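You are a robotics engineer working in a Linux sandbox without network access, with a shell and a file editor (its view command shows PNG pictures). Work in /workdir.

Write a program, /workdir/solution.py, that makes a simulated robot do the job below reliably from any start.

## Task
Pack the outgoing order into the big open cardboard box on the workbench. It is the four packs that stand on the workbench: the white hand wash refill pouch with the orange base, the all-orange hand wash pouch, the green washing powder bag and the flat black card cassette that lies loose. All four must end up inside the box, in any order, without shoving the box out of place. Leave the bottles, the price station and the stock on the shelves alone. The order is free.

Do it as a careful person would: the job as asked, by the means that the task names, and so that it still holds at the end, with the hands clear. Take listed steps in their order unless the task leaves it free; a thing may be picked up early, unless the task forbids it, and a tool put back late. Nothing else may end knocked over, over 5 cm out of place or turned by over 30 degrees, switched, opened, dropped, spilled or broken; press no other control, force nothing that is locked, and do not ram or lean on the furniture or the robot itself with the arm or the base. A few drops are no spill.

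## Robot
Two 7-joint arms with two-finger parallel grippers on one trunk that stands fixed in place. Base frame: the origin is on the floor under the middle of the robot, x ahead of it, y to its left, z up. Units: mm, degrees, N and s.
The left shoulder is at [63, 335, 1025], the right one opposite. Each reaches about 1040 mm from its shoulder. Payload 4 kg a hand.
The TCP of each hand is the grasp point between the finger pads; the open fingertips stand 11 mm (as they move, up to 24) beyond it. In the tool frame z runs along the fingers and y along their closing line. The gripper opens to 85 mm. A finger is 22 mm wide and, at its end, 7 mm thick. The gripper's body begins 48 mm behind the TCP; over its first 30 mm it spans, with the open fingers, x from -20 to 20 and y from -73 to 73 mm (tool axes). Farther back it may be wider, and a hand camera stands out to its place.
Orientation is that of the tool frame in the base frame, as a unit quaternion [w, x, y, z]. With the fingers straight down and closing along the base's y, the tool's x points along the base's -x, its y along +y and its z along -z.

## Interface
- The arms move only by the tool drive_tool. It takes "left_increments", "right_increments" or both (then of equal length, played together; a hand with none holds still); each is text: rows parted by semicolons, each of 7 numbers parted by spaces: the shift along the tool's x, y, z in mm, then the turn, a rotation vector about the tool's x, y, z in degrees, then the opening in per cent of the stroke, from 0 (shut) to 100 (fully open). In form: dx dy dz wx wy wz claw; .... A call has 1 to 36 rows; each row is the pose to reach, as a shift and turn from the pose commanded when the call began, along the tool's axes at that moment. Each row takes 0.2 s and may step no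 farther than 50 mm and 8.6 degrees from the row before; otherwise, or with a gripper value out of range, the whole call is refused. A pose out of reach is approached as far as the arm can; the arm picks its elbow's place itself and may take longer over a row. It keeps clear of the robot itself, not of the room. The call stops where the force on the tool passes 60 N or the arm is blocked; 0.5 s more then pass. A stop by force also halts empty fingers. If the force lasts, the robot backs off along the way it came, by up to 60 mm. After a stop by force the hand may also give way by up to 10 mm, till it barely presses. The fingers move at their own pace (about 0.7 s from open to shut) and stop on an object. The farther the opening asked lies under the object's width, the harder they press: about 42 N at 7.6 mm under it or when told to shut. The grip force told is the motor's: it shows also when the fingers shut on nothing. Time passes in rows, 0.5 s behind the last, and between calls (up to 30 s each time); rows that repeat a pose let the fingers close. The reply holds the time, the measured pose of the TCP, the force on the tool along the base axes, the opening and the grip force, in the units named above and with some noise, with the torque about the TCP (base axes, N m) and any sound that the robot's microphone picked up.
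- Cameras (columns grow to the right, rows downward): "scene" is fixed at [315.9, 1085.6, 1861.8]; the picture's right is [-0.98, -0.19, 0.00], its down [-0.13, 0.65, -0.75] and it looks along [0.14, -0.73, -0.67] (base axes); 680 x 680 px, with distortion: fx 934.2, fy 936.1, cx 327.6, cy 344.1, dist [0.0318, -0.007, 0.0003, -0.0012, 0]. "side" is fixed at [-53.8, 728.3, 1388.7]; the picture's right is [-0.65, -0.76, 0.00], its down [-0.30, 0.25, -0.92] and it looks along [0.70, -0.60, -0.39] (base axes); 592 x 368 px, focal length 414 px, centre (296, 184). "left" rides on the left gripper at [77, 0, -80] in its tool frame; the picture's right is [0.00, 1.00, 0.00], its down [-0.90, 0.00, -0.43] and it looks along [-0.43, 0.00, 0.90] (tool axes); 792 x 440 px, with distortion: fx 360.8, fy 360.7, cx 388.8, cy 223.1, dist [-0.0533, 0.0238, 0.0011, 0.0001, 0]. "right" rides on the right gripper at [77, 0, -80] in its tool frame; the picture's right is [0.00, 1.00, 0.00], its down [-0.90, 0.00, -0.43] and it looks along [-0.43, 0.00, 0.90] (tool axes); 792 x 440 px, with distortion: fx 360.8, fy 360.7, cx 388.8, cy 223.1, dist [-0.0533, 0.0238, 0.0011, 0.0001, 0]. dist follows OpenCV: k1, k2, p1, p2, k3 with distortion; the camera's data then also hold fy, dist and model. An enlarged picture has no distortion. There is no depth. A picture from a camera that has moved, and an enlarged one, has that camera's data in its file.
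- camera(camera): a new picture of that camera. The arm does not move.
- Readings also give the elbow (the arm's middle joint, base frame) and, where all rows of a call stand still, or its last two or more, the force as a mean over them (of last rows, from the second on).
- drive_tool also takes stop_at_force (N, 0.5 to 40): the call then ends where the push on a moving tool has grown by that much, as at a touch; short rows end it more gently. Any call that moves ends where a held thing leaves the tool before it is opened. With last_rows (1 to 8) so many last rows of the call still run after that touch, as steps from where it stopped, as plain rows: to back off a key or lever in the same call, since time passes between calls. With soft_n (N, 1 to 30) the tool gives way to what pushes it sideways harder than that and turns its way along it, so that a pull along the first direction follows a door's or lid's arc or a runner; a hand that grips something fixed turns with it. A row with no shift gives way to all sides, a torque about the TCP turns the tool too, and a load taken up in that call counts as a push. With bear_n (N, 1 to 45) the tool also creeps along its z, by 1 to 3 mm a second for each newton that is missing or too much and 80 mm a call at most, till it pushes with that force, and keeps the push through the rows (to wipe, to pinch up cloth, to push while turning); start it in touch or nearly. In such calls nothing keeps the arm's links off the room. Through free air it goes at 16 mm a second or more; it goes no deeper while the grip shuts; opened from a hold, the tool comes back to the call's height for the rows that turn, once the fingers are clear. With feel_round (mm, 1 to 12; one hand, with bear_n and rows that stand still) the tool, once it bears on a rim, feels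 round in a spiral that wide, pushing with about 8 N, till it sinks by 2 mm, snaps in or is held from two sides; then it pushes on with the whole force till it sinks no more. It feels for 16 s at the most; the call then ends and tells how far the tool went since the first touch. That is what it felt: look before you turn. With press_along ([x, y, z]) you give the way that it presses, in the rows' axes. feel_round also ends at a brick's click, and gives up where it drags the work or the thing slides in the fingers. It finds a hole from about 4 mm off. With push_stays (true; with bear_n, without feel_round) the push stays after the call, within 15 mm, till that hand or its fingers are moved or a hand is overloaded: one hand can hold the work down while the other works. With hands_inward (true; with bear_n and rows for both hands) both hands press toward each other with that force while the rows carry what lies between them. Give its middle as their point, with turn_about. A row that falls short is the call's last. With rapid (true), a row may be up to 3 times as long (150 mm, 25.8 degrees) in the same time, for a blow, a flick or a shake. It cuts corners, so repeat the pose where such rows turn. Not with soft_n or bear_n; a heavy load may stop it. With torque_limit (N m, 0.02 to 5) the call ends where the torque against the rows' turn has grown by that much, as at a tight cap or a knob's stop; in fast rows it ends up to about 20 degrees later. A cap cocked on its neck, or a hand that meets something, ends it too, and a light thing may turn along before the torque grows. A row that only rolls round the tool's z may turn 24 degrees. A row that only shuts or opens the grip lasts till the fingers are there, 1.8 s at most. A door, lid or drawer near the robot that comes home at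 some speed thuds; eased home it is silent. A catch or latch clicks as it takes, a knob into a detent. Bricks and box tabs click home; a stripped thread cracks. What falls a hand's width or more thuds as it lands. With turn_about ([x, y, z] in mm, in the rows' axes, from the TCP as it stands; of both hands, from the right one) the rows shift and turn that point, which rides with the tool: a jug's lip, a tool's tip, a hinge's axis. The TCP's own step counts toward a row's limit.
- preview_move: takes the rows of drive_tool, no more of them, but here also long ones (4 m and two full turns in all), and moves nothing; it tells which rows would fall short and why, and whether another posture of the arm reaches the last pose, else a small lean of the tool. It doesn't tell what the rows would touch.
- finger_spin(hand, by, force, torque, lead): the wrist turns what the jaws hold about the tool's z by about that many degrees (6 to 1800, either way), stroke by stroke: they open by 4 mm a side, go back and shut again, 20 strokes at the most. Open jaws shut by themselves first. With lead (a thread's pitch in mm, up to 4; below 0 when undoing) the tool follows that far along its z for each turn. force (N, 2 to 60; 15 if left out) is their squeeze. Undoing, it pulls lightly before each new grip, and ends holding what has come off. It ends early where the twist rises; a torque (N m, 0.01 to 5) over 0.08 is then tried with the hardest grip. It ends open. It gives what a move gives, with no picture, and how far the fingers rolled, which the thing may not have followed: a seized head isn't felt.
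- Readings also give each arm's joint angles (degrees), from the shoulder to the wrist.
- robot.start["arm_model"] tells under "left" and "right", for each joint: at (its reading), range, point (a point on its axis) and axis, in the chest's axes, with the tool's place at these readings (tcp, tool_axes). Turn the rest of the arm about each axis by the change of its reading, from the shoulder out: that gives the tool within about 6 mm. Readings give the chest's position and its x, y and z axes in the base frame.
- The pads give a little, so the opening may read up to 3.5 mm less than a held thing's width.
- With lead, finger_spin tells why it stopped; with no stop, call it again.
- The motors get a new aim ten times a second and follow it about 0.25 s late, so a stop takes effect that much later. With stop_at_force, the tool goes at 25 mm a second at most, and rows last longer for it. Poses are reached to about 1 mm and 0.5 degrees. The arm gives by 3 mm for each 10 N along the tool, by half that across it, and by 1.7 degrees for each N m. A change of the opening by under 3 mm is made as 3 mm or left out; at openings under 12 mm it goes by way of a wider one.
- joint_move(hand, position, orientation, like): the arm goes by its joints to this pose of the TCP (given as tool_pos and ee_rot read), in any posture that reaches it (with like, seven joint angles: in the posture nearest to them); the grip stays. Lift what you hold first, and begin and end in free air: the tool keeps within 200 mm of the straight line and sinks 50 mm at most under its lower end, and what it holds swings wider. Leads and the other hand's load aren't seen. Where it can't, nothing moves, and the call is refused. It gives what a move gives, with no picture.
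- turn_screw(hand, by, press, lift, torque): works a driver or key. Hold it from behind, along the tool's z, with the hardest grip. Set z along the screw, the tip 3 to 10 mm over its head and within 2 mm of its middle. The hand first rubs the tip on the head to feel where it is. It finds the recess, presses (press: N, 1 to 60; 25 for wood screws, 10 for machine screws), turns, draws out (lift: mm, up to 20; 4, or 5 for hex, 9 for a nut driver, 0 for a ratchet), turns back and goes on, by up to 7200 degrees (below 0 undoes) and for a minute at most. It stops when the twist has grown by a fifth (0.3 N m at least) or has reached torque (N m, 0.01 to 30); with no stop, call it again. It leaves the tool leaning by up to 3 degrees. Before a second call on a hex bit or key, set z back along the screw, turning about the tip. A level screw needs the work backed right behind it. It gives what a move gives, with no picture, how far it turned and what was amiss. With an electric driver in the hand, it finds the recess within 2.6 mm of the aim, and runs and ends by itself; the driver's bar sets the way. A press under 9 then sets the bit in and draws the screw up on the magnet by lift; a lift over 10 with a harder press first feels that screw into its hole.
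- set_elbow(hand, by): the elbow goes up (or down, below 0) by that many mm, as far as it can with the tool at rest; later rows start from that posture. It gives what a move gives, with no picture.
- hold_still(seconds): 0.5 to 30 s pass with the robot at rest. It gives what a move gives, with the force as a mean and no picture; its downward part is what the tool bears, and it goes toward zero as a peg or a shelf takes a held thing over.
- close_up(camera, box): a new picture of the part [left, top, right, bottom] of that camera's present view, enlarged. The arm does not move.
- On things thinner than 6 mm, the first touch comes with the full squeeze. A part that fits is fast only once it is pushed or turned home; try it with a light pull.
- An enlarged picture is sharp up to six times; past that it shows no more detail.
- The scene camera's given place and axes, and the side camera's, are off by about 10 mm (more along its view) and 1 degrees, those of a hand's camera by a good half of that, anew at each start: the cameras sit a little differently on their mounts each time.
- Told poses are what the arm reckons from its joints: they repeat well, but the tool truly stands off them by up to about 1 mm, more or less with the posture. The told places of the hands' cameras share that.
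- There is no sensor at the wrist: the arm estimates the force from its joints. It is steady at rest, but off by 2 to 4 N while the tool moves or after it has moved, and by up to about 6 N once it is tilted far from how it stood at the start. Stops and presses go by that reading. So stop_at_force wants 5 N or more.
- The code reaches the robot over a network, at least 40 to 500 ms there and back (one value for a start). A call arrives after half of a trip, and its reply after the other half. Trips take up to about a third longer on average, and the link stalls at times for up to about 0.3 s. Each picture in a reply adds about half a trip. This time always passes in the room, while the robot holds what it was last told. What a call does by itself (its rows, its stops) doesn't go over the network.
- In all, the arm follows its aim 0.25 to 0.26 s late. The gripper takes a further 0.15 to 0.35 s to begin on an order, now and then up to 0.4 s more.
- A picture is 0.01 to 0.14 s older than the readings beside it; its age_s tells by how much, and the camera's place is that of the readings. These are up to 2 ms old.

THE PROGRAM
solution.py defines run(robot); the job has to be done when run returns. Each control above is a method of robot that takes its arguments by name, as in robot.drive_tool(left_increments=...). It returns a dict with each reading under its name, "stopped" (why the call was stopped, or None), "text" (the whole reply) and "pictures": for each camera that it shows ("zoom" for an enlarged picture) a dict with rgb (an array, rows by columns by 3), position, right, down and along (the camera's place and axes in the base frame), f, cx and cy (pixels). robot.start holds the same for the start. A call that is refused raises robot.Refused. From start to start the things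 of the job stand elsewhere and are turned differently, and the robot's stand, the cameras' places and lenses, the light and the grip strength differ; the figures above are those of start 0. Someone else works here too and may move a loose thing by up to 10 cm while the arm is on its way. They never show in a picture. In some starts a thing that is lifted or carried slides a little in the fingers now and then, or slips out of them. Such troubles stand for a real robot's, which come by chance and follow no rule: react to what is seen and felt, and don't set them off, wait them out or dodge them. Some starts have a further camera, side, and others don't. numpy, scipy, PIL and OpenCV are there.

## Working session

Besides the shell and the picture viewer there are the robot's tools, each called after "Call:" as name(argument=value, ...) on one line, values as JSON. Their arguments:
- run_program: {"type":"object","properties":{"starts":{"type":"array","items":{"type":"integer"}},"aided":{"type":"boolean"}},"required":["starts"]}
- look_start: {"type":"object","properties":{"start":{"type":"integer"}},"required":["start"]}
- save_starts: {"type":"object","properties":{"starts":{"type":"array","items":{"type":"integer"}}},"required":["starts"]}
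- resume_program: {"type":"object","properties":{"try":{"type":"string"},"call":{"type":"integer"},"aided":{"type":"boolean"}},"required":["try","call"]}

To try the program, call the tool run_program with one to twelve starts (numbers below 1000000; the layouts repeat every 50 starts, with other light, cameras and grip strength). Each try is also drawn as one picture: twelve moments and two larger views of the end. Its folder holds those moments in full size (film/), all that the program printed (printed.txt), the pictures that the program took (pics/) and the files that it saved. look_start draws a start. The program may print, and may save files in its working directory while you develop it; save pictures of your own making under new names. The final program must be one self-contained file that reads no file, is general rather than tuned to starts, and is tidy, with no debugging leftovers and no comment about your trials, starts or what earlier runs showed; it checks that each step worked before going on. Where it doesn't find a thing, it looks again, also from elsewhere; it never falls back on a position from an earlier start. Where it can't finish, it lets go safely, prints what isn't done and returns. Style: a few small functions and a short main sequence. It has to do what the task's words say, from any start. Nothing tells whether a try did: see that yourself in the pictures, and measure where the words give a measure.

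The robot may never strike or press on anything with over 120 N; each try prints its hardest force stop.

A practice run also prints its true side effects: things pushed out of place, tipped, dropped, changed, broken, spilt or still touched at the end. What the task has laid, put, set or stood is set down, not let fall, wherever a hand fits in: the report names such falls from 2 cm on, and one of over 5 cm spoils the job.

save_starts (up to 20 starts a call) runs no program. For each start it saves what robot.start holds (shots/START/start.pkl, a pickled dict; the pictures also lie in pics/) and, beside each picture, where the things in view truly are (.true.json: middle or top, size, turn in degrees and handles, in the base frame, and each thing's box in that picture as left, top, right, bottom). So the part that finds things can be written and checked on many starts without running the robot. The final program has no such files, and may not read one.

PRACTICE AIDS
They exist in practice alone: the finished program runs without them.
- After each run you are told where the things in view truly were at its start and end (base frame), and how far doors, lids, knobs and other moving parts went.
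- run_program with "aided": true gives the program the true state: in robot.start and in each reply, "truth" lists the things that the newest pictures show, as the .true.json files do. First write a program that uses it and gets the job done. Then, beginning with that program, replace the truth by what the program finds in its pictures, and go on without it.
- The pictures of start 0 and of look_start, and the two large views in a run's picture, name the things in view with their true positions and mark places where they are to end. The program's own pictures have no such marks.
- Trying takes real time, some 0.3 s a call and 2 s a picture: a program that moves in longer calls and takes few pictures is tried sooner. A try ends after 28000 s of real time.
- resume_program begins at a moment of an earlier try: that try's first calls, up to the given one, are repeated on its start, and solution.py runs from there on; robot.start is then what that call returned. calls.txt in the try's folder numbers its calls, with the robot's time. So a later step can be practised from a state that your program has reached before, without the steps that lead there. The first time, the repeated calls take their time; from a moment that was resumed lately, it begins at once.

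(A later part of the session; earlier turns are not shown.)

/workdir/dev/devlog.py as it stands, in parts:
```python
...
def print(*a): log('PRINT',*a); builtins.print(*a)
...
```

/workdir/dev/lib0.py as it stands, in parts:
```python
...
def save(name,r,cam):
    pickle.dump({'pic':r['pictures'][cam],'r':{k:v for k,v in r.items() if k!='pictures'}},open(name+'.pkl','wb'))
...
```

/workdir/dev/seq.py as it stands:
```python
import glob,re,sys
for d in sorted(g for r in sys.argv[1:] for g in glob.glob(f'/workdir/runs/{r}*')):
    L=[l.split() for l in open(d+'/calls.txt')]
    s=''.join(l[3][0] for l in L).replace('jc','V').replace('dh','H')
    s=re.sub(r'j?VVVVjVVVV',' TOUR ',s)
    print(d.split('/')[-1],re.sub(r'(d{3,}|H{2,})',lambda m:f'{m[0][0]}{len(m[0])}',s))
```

```bash
cd /workdir; cat dev/p_main.py 2>/dev/null || cat dev/p_main
```

```text
# ---------------------------------------------------------------- the job

class Job:
    def __init__(self, robot):
        self.arms = {hand: Arm(robot, hand) for hand in SIDE}
        self.box = Thing("box", (362, 271, 240), 0, .5)
        self.packs = [Thing("cassette", (114, 74, 30), .2, 1), Thing("green", (160, 78, 220), 1.05, .68, 22),
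                      Thing("orange", (135, 74, 225), .75, .68), Thing("white", (125, 72, 225), .75, .55)]
        self.busy, self.blocked, self.refuted = None, [], []

    def known(self, but=None):
        return [thing for thing in (self.box, *self.packs) if thing.pose is not None and thing is not but]

    def way(self, pack):
        return transfer(pack, self.box, pack.plan[None])[0]

    def use(self, hand):
        """Sends the other arm home, so that only one is over the bench."""
        if self.busy and self.busy.hand != hand:
            self.busy.travel(SURVEY[-1] * self.busy.mirror)
        self.busy = self.arms.get(hand)
        return self.busy

    def tour(self, stray):
        """Views of the whole bench, from the outlooks or from places beside them."""
        views = []
        for hand in sorted(SIDE, key=lambda hand: self.arms[hand] is not self.busy):
            arm = self.use(hand)
            for pose in SURVEY:
                arm.travel(pose * arm.mirror + stray * RANDOM.uniform(-1, 1, 6) * [40, 50, 20, 20, 6, 12])
                views.append(arm.look())
        return views

    def look_round(self, arm, target, aside, above):
        """Two views of a point, from above and from either side."""
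        views = []
        for side in (1, -1):
            arm.travel(viewpoint(arm.hand, target, target + np.r_[side * aside, above], self.known()))
            views.append(arm.look())
        return views

    def find(self, views):
        """Places the box and the packs that are not where they were; the surest match claims its spot first."""
        pose, score = locate(self.box, views, self.box, [], BENCH_MIDDLE, BENCH_SPAN * [1, .5, 1])
        if score > self.box.sure:
            self.box.pose = pose
        for pack in self.known(self.box):
            if not pack.packed and locate(pack, views, self.box, [], pack.pose, (12, 12, 12))[1] < SEEN:
                pack.pose = None
        missing, fits = [pack for pack in self.packs if pack.pose is None], {}
        while missing and self.box.pose is not None:
            for pack in missing:
                if pack not in fits or any(length(fits[pack][0][:2] - p.pose[:2]) < 110 for p in self.known(self.box)):
                    fits[pack] = locate(pack, views, self.box, self.known() + self.refuted, BENCH_MIDDLE, BENCH_SPAN)
            pack = max(missing, key=lambda pack: fits[pack][1])
            pack.seen = fits[pack][1] > SEEN
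            pack.pose = fits[pack][0] if pack.seen else None
            missing.remove(pack)
        self.refuted = []

    def survey(self, pictures):
        views = [View(pictures[hand], arm.camera) for hand, arm in self.arms.items()] + self.tour(False)
        calibrate(views, [arm.camera for arm in self.arms.values()])
        self.find(views)

    def spot(self, thing, views, span=(120, 120, 96)):
        """Finds a thing near where it was thought to be; tells how far off that was."""
        others = [] if thing is self.box else self.known(thing)
        pose, score = locate(thing, views, self.box, others, thing.pose, span)
        if score < thing.sure * (len(views) + 1) / 3:
            return np.inf
        shift = np.r_[pose[:2] - thing.pose[:2], wrap(pose[2] - thing.pose[2], 180)]
        thing.pose = thing.pose + shift
        return length(shift * [1, 1, 2])

    def inspect(self, arm, pack):
        """Looks at a pack from close by, then from farther off; tells how far it is from where it was thought."""
        top = np.r_[pack.pose[:2], BENCH + pack.size[2] - 30]
        for aside, above in ((110, 240), (170, 360)) if pack.soft else ((50, 450), (120, 450)):
            shift = self.spot(pack, self.look_round(arm, top, aside * heading(pack.pose[2] + 90), above))
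            if shift < np.inf:
                return shift
        self.refuted.append(replace(pack))
        pack.pose, pack.seen = None, False
        return np.inf

    def still_there(self, arm, pack):
        """A last look between the fingers. It shows little, so it turns the hand back only once in a row."""
        if not pack.soft:
            self.spot(pack, [arm.look()], (12, 12, 12))
            arm.move(self.way(pack)[1] + 26 * UP, step=12, stop_at_force=10)
        _, score = locate(pack, [arm.look()], self.box, [], pack.pose, (7, 7, 7))
        pack.doubted = score < 2 / 3 * pack.sure and not pack.doubted
        return not pack.doubted

    def take(self, arm, pack):
        """Grips a pack, unless it has been moved since it was planned or something meets the fingers."""
        if self.inspect(arm, pack) > 20:
            return False
        hover, _, _, high = self.way(pack)[:4]
        arm.travel(aloft(high))
        arm.gap = pack.gap
        if not (arm.move(high, hover, step=6, stop_at_force=12) and self.still_there(arm, pack)):
            return False
        grasp = self.way(pack)[1]
        arm.move(grasp, step=6, stop_at_force=9)
        if arm.pose[2] > grasp[2] + 4:
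            return False
        arm.grip(0)
        return arm.holds(pack)

    def lower(self, arm, pack, near, floor):
        """Goes down until something bears the pack; tells the load that the hand felt while it hung.

        A pouch creeps in the fingers, so it goes briskly where all that stands below has been seen."""
        hanging, brisk = arm.load(), pack.soft and all(other.seen for other in self.packs)
        if arm.move(near, step=20) if brisk else arm.settle(near, 9):
            hanging = max(hanging - 1.5, (hanging + arm.load()) / 2)
            arm.settle(floor - 8 * UP, max(6, 7.5 * pack.kg))
        return hanging

    def strip(self, arm, pack, here, attempt):
        """Frees a pad from clinging film: rocks the open hand, pushes past the film and pinches it anew."""
        rocks = arm.pose + RANDOM.uniform(-1, 1, (30, 6)) * [0, 0, 0, 10, 15, 0]
        centres, radii, spare = arm_body(arm.hand, rocks, pack.gap)
        rocks = rocks[(spare > 0) & (clearance(centres, radii, self.known(pack)) > 5)]
        arm.move(*rocks[:attempt % 4], here, step=8, stop_at_force=20)
        arm.move(here - 16 * UP, step=6, stop_at_force=15)
        arm.move(here, step=6)
        arm.grip(0 if attempt % 2 else 75)
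        arm.grip(pack.gap)

    def let_go(self, arm, pack, hanging, way_out):
        """Opens and draws the fingers off, feeling step by step that the pack stays behind."""
        here = arm.pose
        way = np.array([here] + [pose for pose in way_out if pose[2] > here[2]])
        steps = np.array([np.interp(here[2] + np.arange(15, 90, 15), way[:, 2], part) for part in way.T]).T
        arm.grip(pack.gap)
        for attempt in range(20):
            if not pack.soft or not any(arm.drags(step, hanging - 3 + attempt / 5) for step in steps):
                arm.move(*way[way[:, 2] > arm.pose[2] + 1])
                return
            self.strip(arm, pack, here, attempt)
        raise Stuck(f"the {pack.name} pack clings to a finger")

    def carry(self, arm, pack):
        """Sets the pack down in the box, or back on the bench if the way is blocked; one that slips out is lost."""
        hover, grasp, lifted, high, over, near, down, floor = self.way(pack)
        risen = arm.move(lifted, high, step=28)
        if risen and arm.holds(pack) and arm.move(over, step=28) and arm.holds(pack):
            hanging = self.lower(arm, pack, near, floor)
            if arm.pose[2] < down[2] + (62 if pack.soft else 25):
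                self.let_go(arm, pack, hanging, (near, over))
                pack.pose, pack.packed = as_packed(pack, self.box).pose, True
                return
            if arm.holds(pack):
                self.blocked.append(replace(as_packed(pack, self.box), size=(70, 60, 200)))
                arm.move(over, step=28)
        if risen and arm.holds(pack):
            arm.move(high, step=28)
        pack.seen = False
        if arm.holds(pack):
            self.let_go(arm, pack, self.lower(arm, pack, lifted, grasp), (hover, high))
        else:
            pack.pose = None

    def find_inside(self, pack, views):
        """Finds a pack in the box. A match counts for less away from where the pack is expected."""
        others = [thing for thing in self.known(pack) if thing.packed or thing is self.box]
        search = partial(locate, replace(pack, packed=True), views, self.box, others)
        pose, score = search(self.box.pose, (200, 200, 96))
        score -= UNEXPECTED
        if pack.packed:
            pose, score = max((pose, score), search(pack.pose, (35, 35, 36)), key=lambda found: found[1])
        pack.seen = score > SEEN
        if pack.seen:
            pack.pose, pack.packed = pose, True
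        elif pack.packed and not inside(pack.pose, self.box):
            pack.packed = False

    def review(self, arm, last):
        """Looks into the box, to learn where it stands now and where the packs stand in it; again if one is hidden."""
        wanted = [pack for pack in self.packs if pack.packed or pack is last]
        for aside in np.array([(0, 70 * SIDE[arm.hand]), (70, 0)]):
            views = self.look_round(arm, np.r_[self.box.pose[:2], RIM - 60], aside, 420)
            self.spot(self.box, views)
            for pack in wanted:
                self.find_inside(pack, views)
            wanted = [pack for pack in wanted if not pack.seen]
            if not wanted:
                return

    def pack_next(self, todo):
        """Plans the packs that are left and deals with the first; tells whether it was gripped."""
        order = schedule(todo, [pack for pack in self.packs if pack.packed] + self.blocked, self.box)
        self.packs = order + [pack for pack in self.packs if pack not in todo]
        pack, arm = order[0], self.use(order[0].hand)
        taken = self.take(arm, pack)
        if taken:
            self.carry(arm, pack)
        arm.grip(pack.gap)
        arm.rise()
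        arm.grip(85)
        if pack.packed or taken and pack.pose is None and inside(arm.pose, self.box, 100):
            self.review(arm, pack)
        return taken

    def work(self):
        """Packs what is known and searches anew for what is not, until all is in the box or nothing helps."""
        searches = 0
        for _ in range(24):
            if len(self.known()) < 5 and searches < 4:
                searches += 1
                self.find(self.tour(True))
            todo = [pack for pack in self.known(self.box) if not pack.packed]
            if todo and self.pack_next(todo):
                searches = 0
            elif not todo and (len(self.known()) == 5 or searches == 4):
                return

    def report(self):
        for pack in self.packs:
            if not pack.packed:
                print(f"Not done: the {pack.name} pack is not in the box.")
            elif not pack.seen:
                print(f"The {pack.name} pack was set down in the box, but could not be made out there.")


def run(robot):
    job = Job(robot)
    try:
        job.survey(robot.start["pictures"])
        job.work()
        job.use(None)
    except Stuck as reason:
        print("Stopped:", reason)
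    job.report()
```

```bash
cd /workdir; ls runs/121_start687 runs/121_start687/film; ls runs | tail -16; cat runs/121_start687/printed.txt; for d in runs/12[01]_*; do echo $d $(wc -c < $d/printed.txt) $(wc -l < $d/calls.txt); done
```

```text
runs/121_start687:
calls.txt
film
film.png
pics
printed.txt
solution.py

runs/121_start687/film:
00_0s.png
01_25s.png
02_71s.png
03_93s.png
04_110s.png
05_137s.png
06_210s.png
07_259s.png
08_307s.png
09_371s.png
10_438s.png
11_491s.png
119_start588
119_start667
120_start674
120_start675
120_start676
120_start677
120_start678
120_start679
120_start680
121_start681
121_start682
121_start683
121_start684
121_start685
121_start686
121_start687
runs/120_start674 0 142
runs/120_start675 0 141
runs/120_start676 73 162
runs/120_start677 0 148
runs/120_start678 0 150
runs/120_start679 0 141
runs/120_start680 0 148
runs/121_start681 0 201
runs/121_start682 0 160
runs/121_start683 0 149
runs/121_start684 0 142
runs/121_start685 0 141
runs/121_start686 0 176
runs/121_start687 0 185
```

```bash
cd /workdir; sed -n 52,80p runs/120_start676/calls.txt | cut -c1-260
```

```text
52 157.0 s camera
53 161.8 s drive_tool
54 163.6 s drive_tool
55 167.0 s drive_tool
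56 173.3 s drive_tool
57 177.0 s drive_tool
58 179.8 s drive_tool
59 181.5 s drive_tool
60 184.2 s drive_tool
61 185.8 s drive_tool
62 187.2 s hold_still
63 188.8 s drive_tool
64 190.7 s drive_tool
65 192.2 s drive_tool
66 193.6 s drive_tool
67 195.0 s drive_tool
68 196.8 s drive_tool
69 198.2 s hold_still
70 199.9 s drive_tool
71 201.3 s hold_still
72 202.8 s drive_tool
73 204.2 s hold_still
74 205.8 s drive_tool
75 207.1 s hold_still
76 208.9 s drive_tool
77 210.3 s hold_still
78 212.7 s drive_tool
79 213.7 s drive_tool
80 215.2 s drive_tool
```

```bash
cd /workdir; cat runs/120_start676/printed.txt; python - <<'E'
from PIL import Image, ImageDraw
import glob
ds=sorted(glob.glob('runs/12[01]_start*'),key=lambda d:int(d[-3:]))[-10:]
im=Image.open(ds[0]+'/film.png'); print(im.size)
f=sorted(glob.glob(ds[0]+'/film/*'))[-1]; print(Image.open(f).size)
E
```

```text
The white pack was set down in the box, but could not be made out there.
(1280, 1000)
(640, 400)
```

View /workdir/runs/121_start681/film.png

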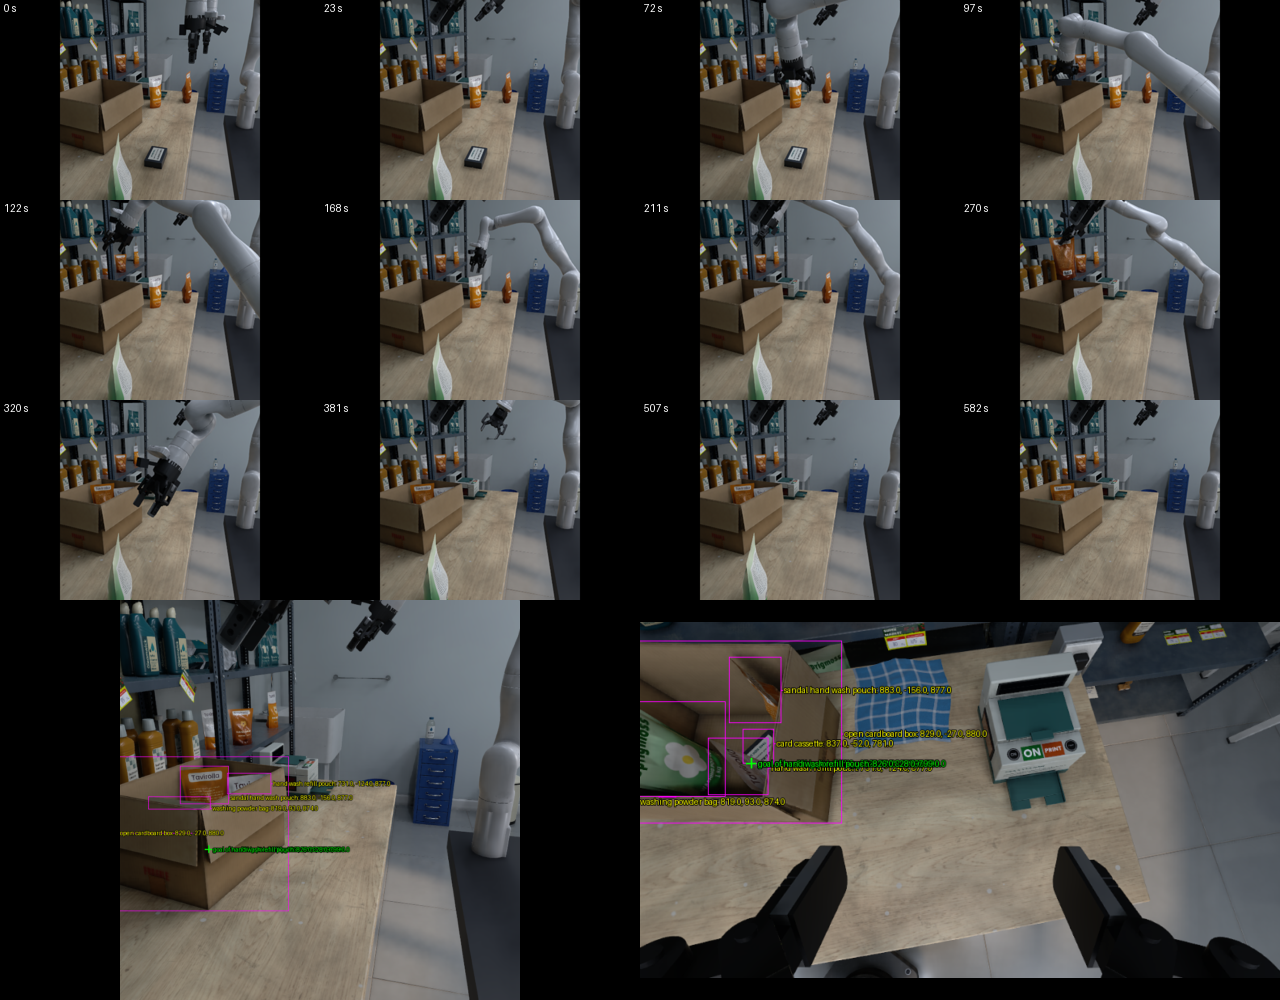

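```bash
cd /workdir; python - <<'E'
from PIL import Image, ImageDraw
import glob
ds=sorted(glob.glob('runs/12[01]_start*'),key=lambda d:int(d[-3:]))[-10:]
S=Image.new('RGB',(3*528,4*293))
for i,d in enumerate(ds):
    f=sorted(glob.glob(d+'/pics/*.png'))[-1]
    im=Image.open(f).convert('RGB').resize((528,293)); ImageDraw.Draw(im).text((4,4),d[-3:],fill=(255,255,0))
    S.paste(im,((i%3)*528,(i//3)*293))
S.save('dev/last_ten_inside.png')
E
```

```text
(no output)
```

View /workdir/dev/last_ten_inside.png

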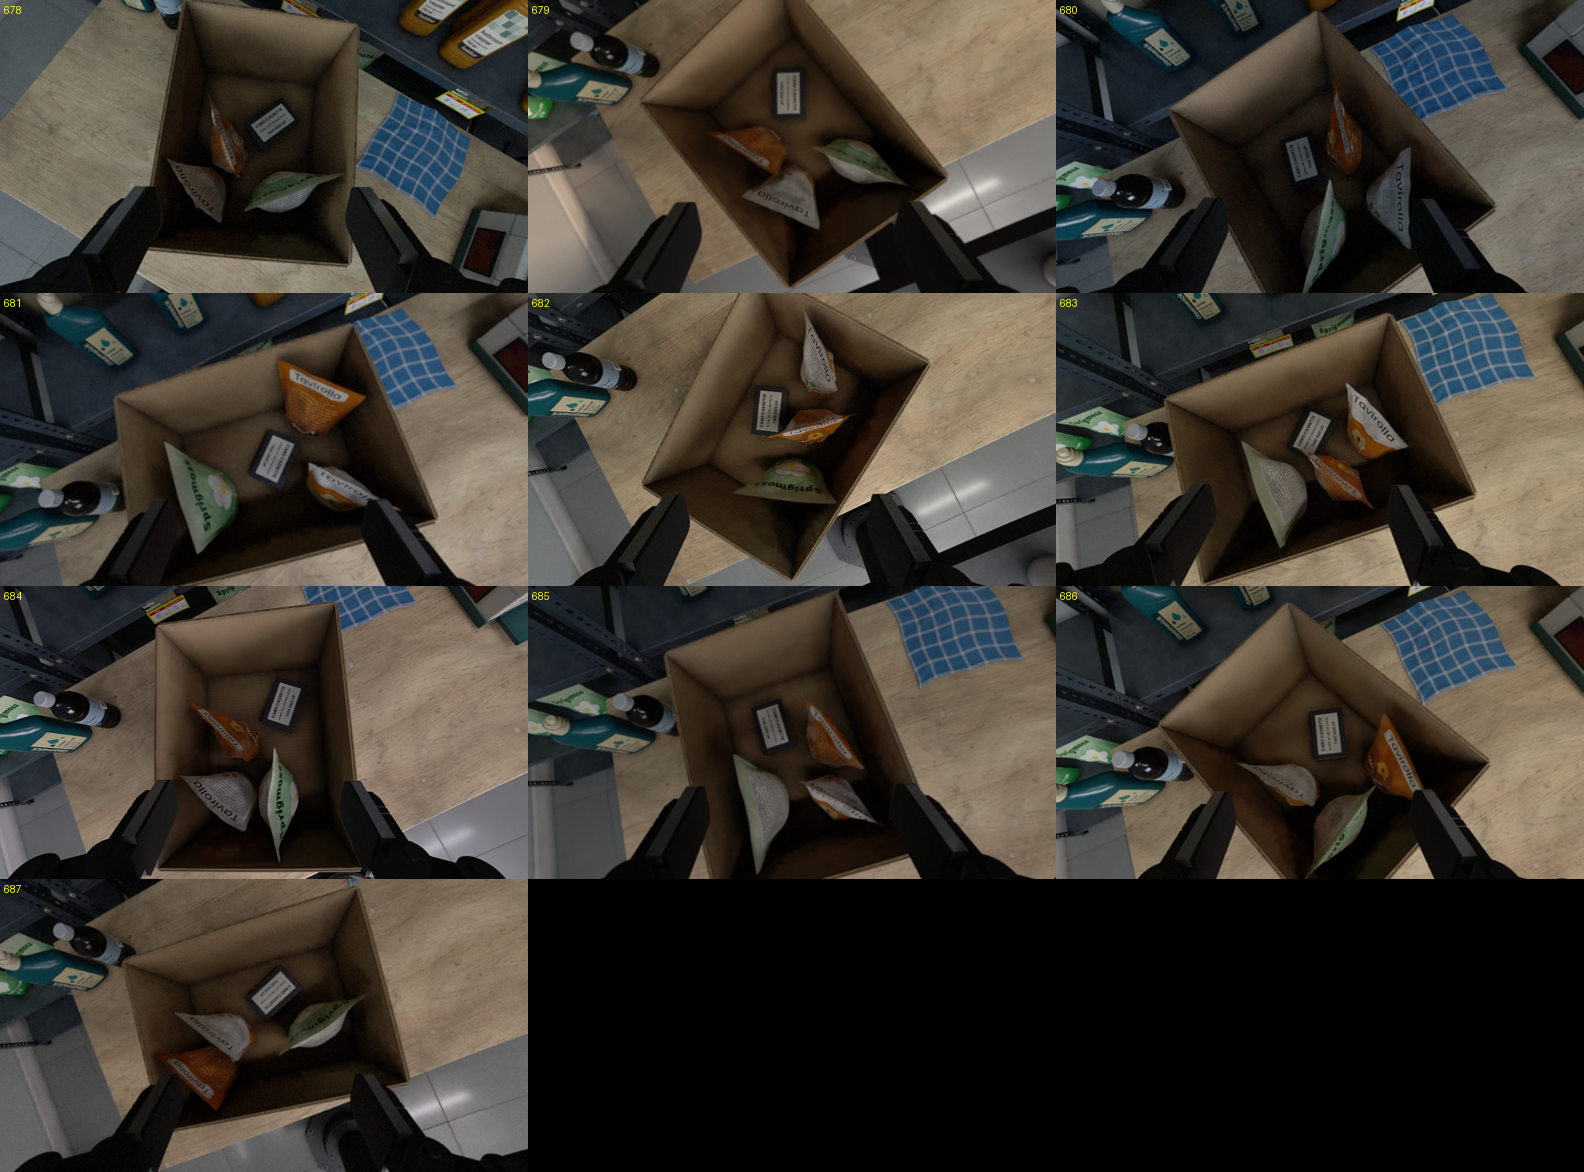

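```bash
cd /workdir; python -m py_compile solution.py && echo compiles; grep -nE "open\(|pickle|imread|imwrite|\.save|truth|np\.load|sleep|TODO|debug|trial|start ?[0-9]" solution.py; grep -n "print(" solution.py; grep -nE "^(import|from) " solution.py; for d in runs/12[01]_*; do cmp -s $d/solution.py solution.py || echo "differs $d"; done; python dev/seq.py 121 | cut -c1-420
```

```text
compiles
922:                print(f"Not done: the {pack.name} pack is not in the box.")
924:                print(f"The {pack.name} pack was set down in the box, but could not be made out there.")
934:        print("Stopped:", reason)
10:from dataclasses import dataclass, replace
11:from functools import cached_property, partial
13:import cv2
14:import numpy as np
15:from scipy.optimize import least_squares
16:from scipy.spatial.transform import Rotation
121_start681  TOUR jVVjddcdcd12VVjVVjdcd7H5d3VVVVjdcd7H5d3VVjVVjdcd6 TOUR jVVjdcd5 TOUR jVVjdcd7H5d3VVj
121_start682  TOUR jVVjddcdcd3VVddVVjddcdcd12VVjVVjdcd8H5d3VVVVjdcd7H5d3VVjVVjdcd7H5d3VVj
121_start683  TOUR jVVjddcdcd12VVjVVjdcd7H5d3VVVVjdcd8H5d3VVjVVjdcd8Hd5H5d3VVj
121_start684  TOUR jVVjddcdcd12VVjVVjdcd7H5d3VVVVjdcd8H5d3VVjVVjdcd8H5d3VVj
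121_start685  TOUR jVVjddcdcd12VVjVVjdcd8H5d3VVVVjdcd7H5d3VVjVVjdcd7H5d3VVj
121_start686  TOUR jVVjddcdcd6 TOUR jVVjddcdcd12VVjVVjdcd8H5d3VVVVjdcd8H5d3VVjVVjdcd7H5d3VVj
121_start687  TOUR jVVjddcdcd7VVVV TOUR jVVjddcdcd12VVjVVjdcd7H5d3VVVVjdcd8H5d3VVjVVjdcd8H5d3VVj
```

View /workdir/runs/121_start687/film.png

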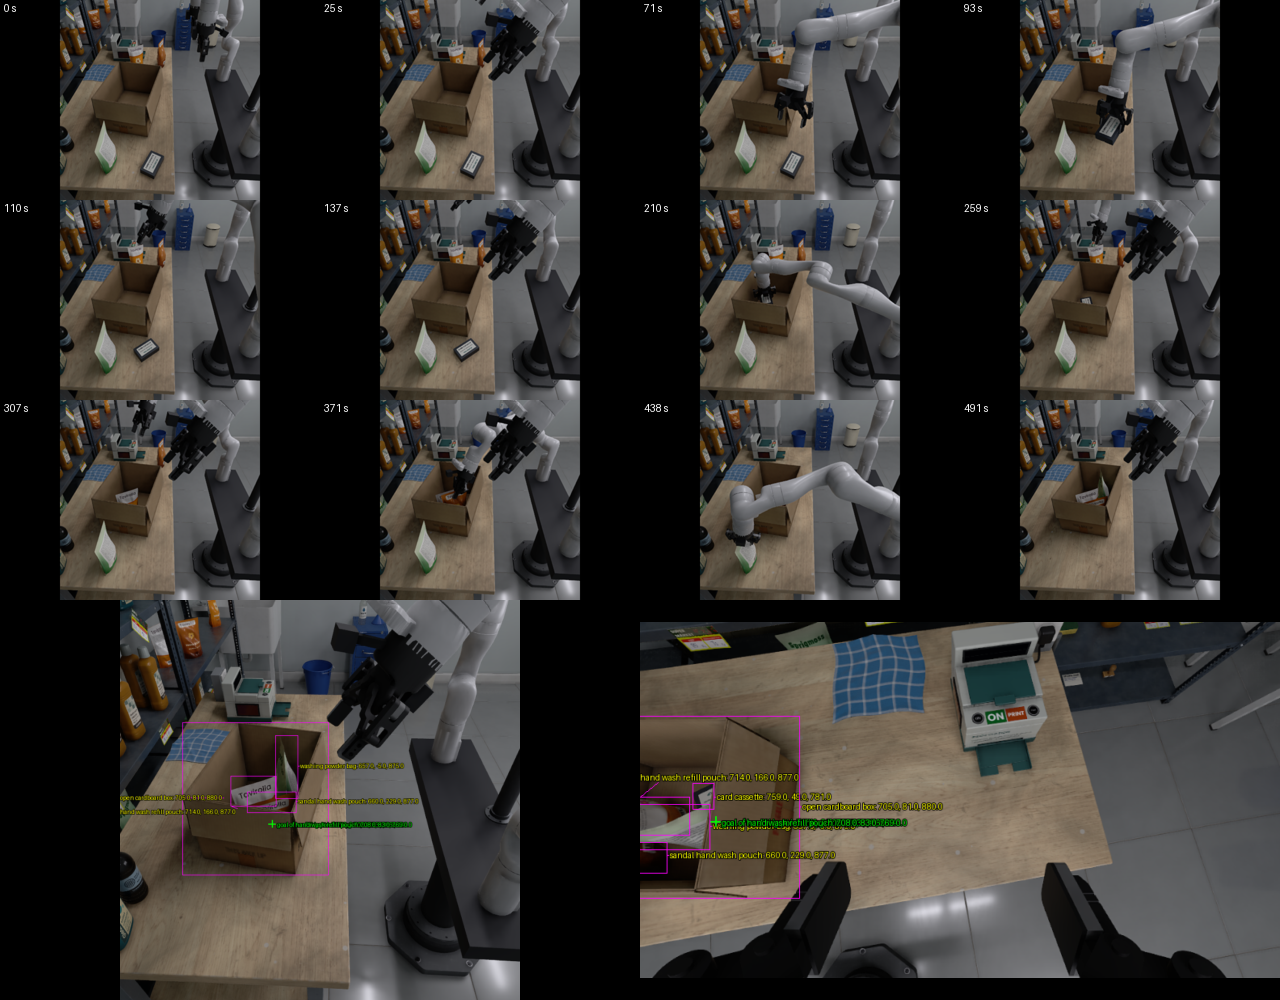

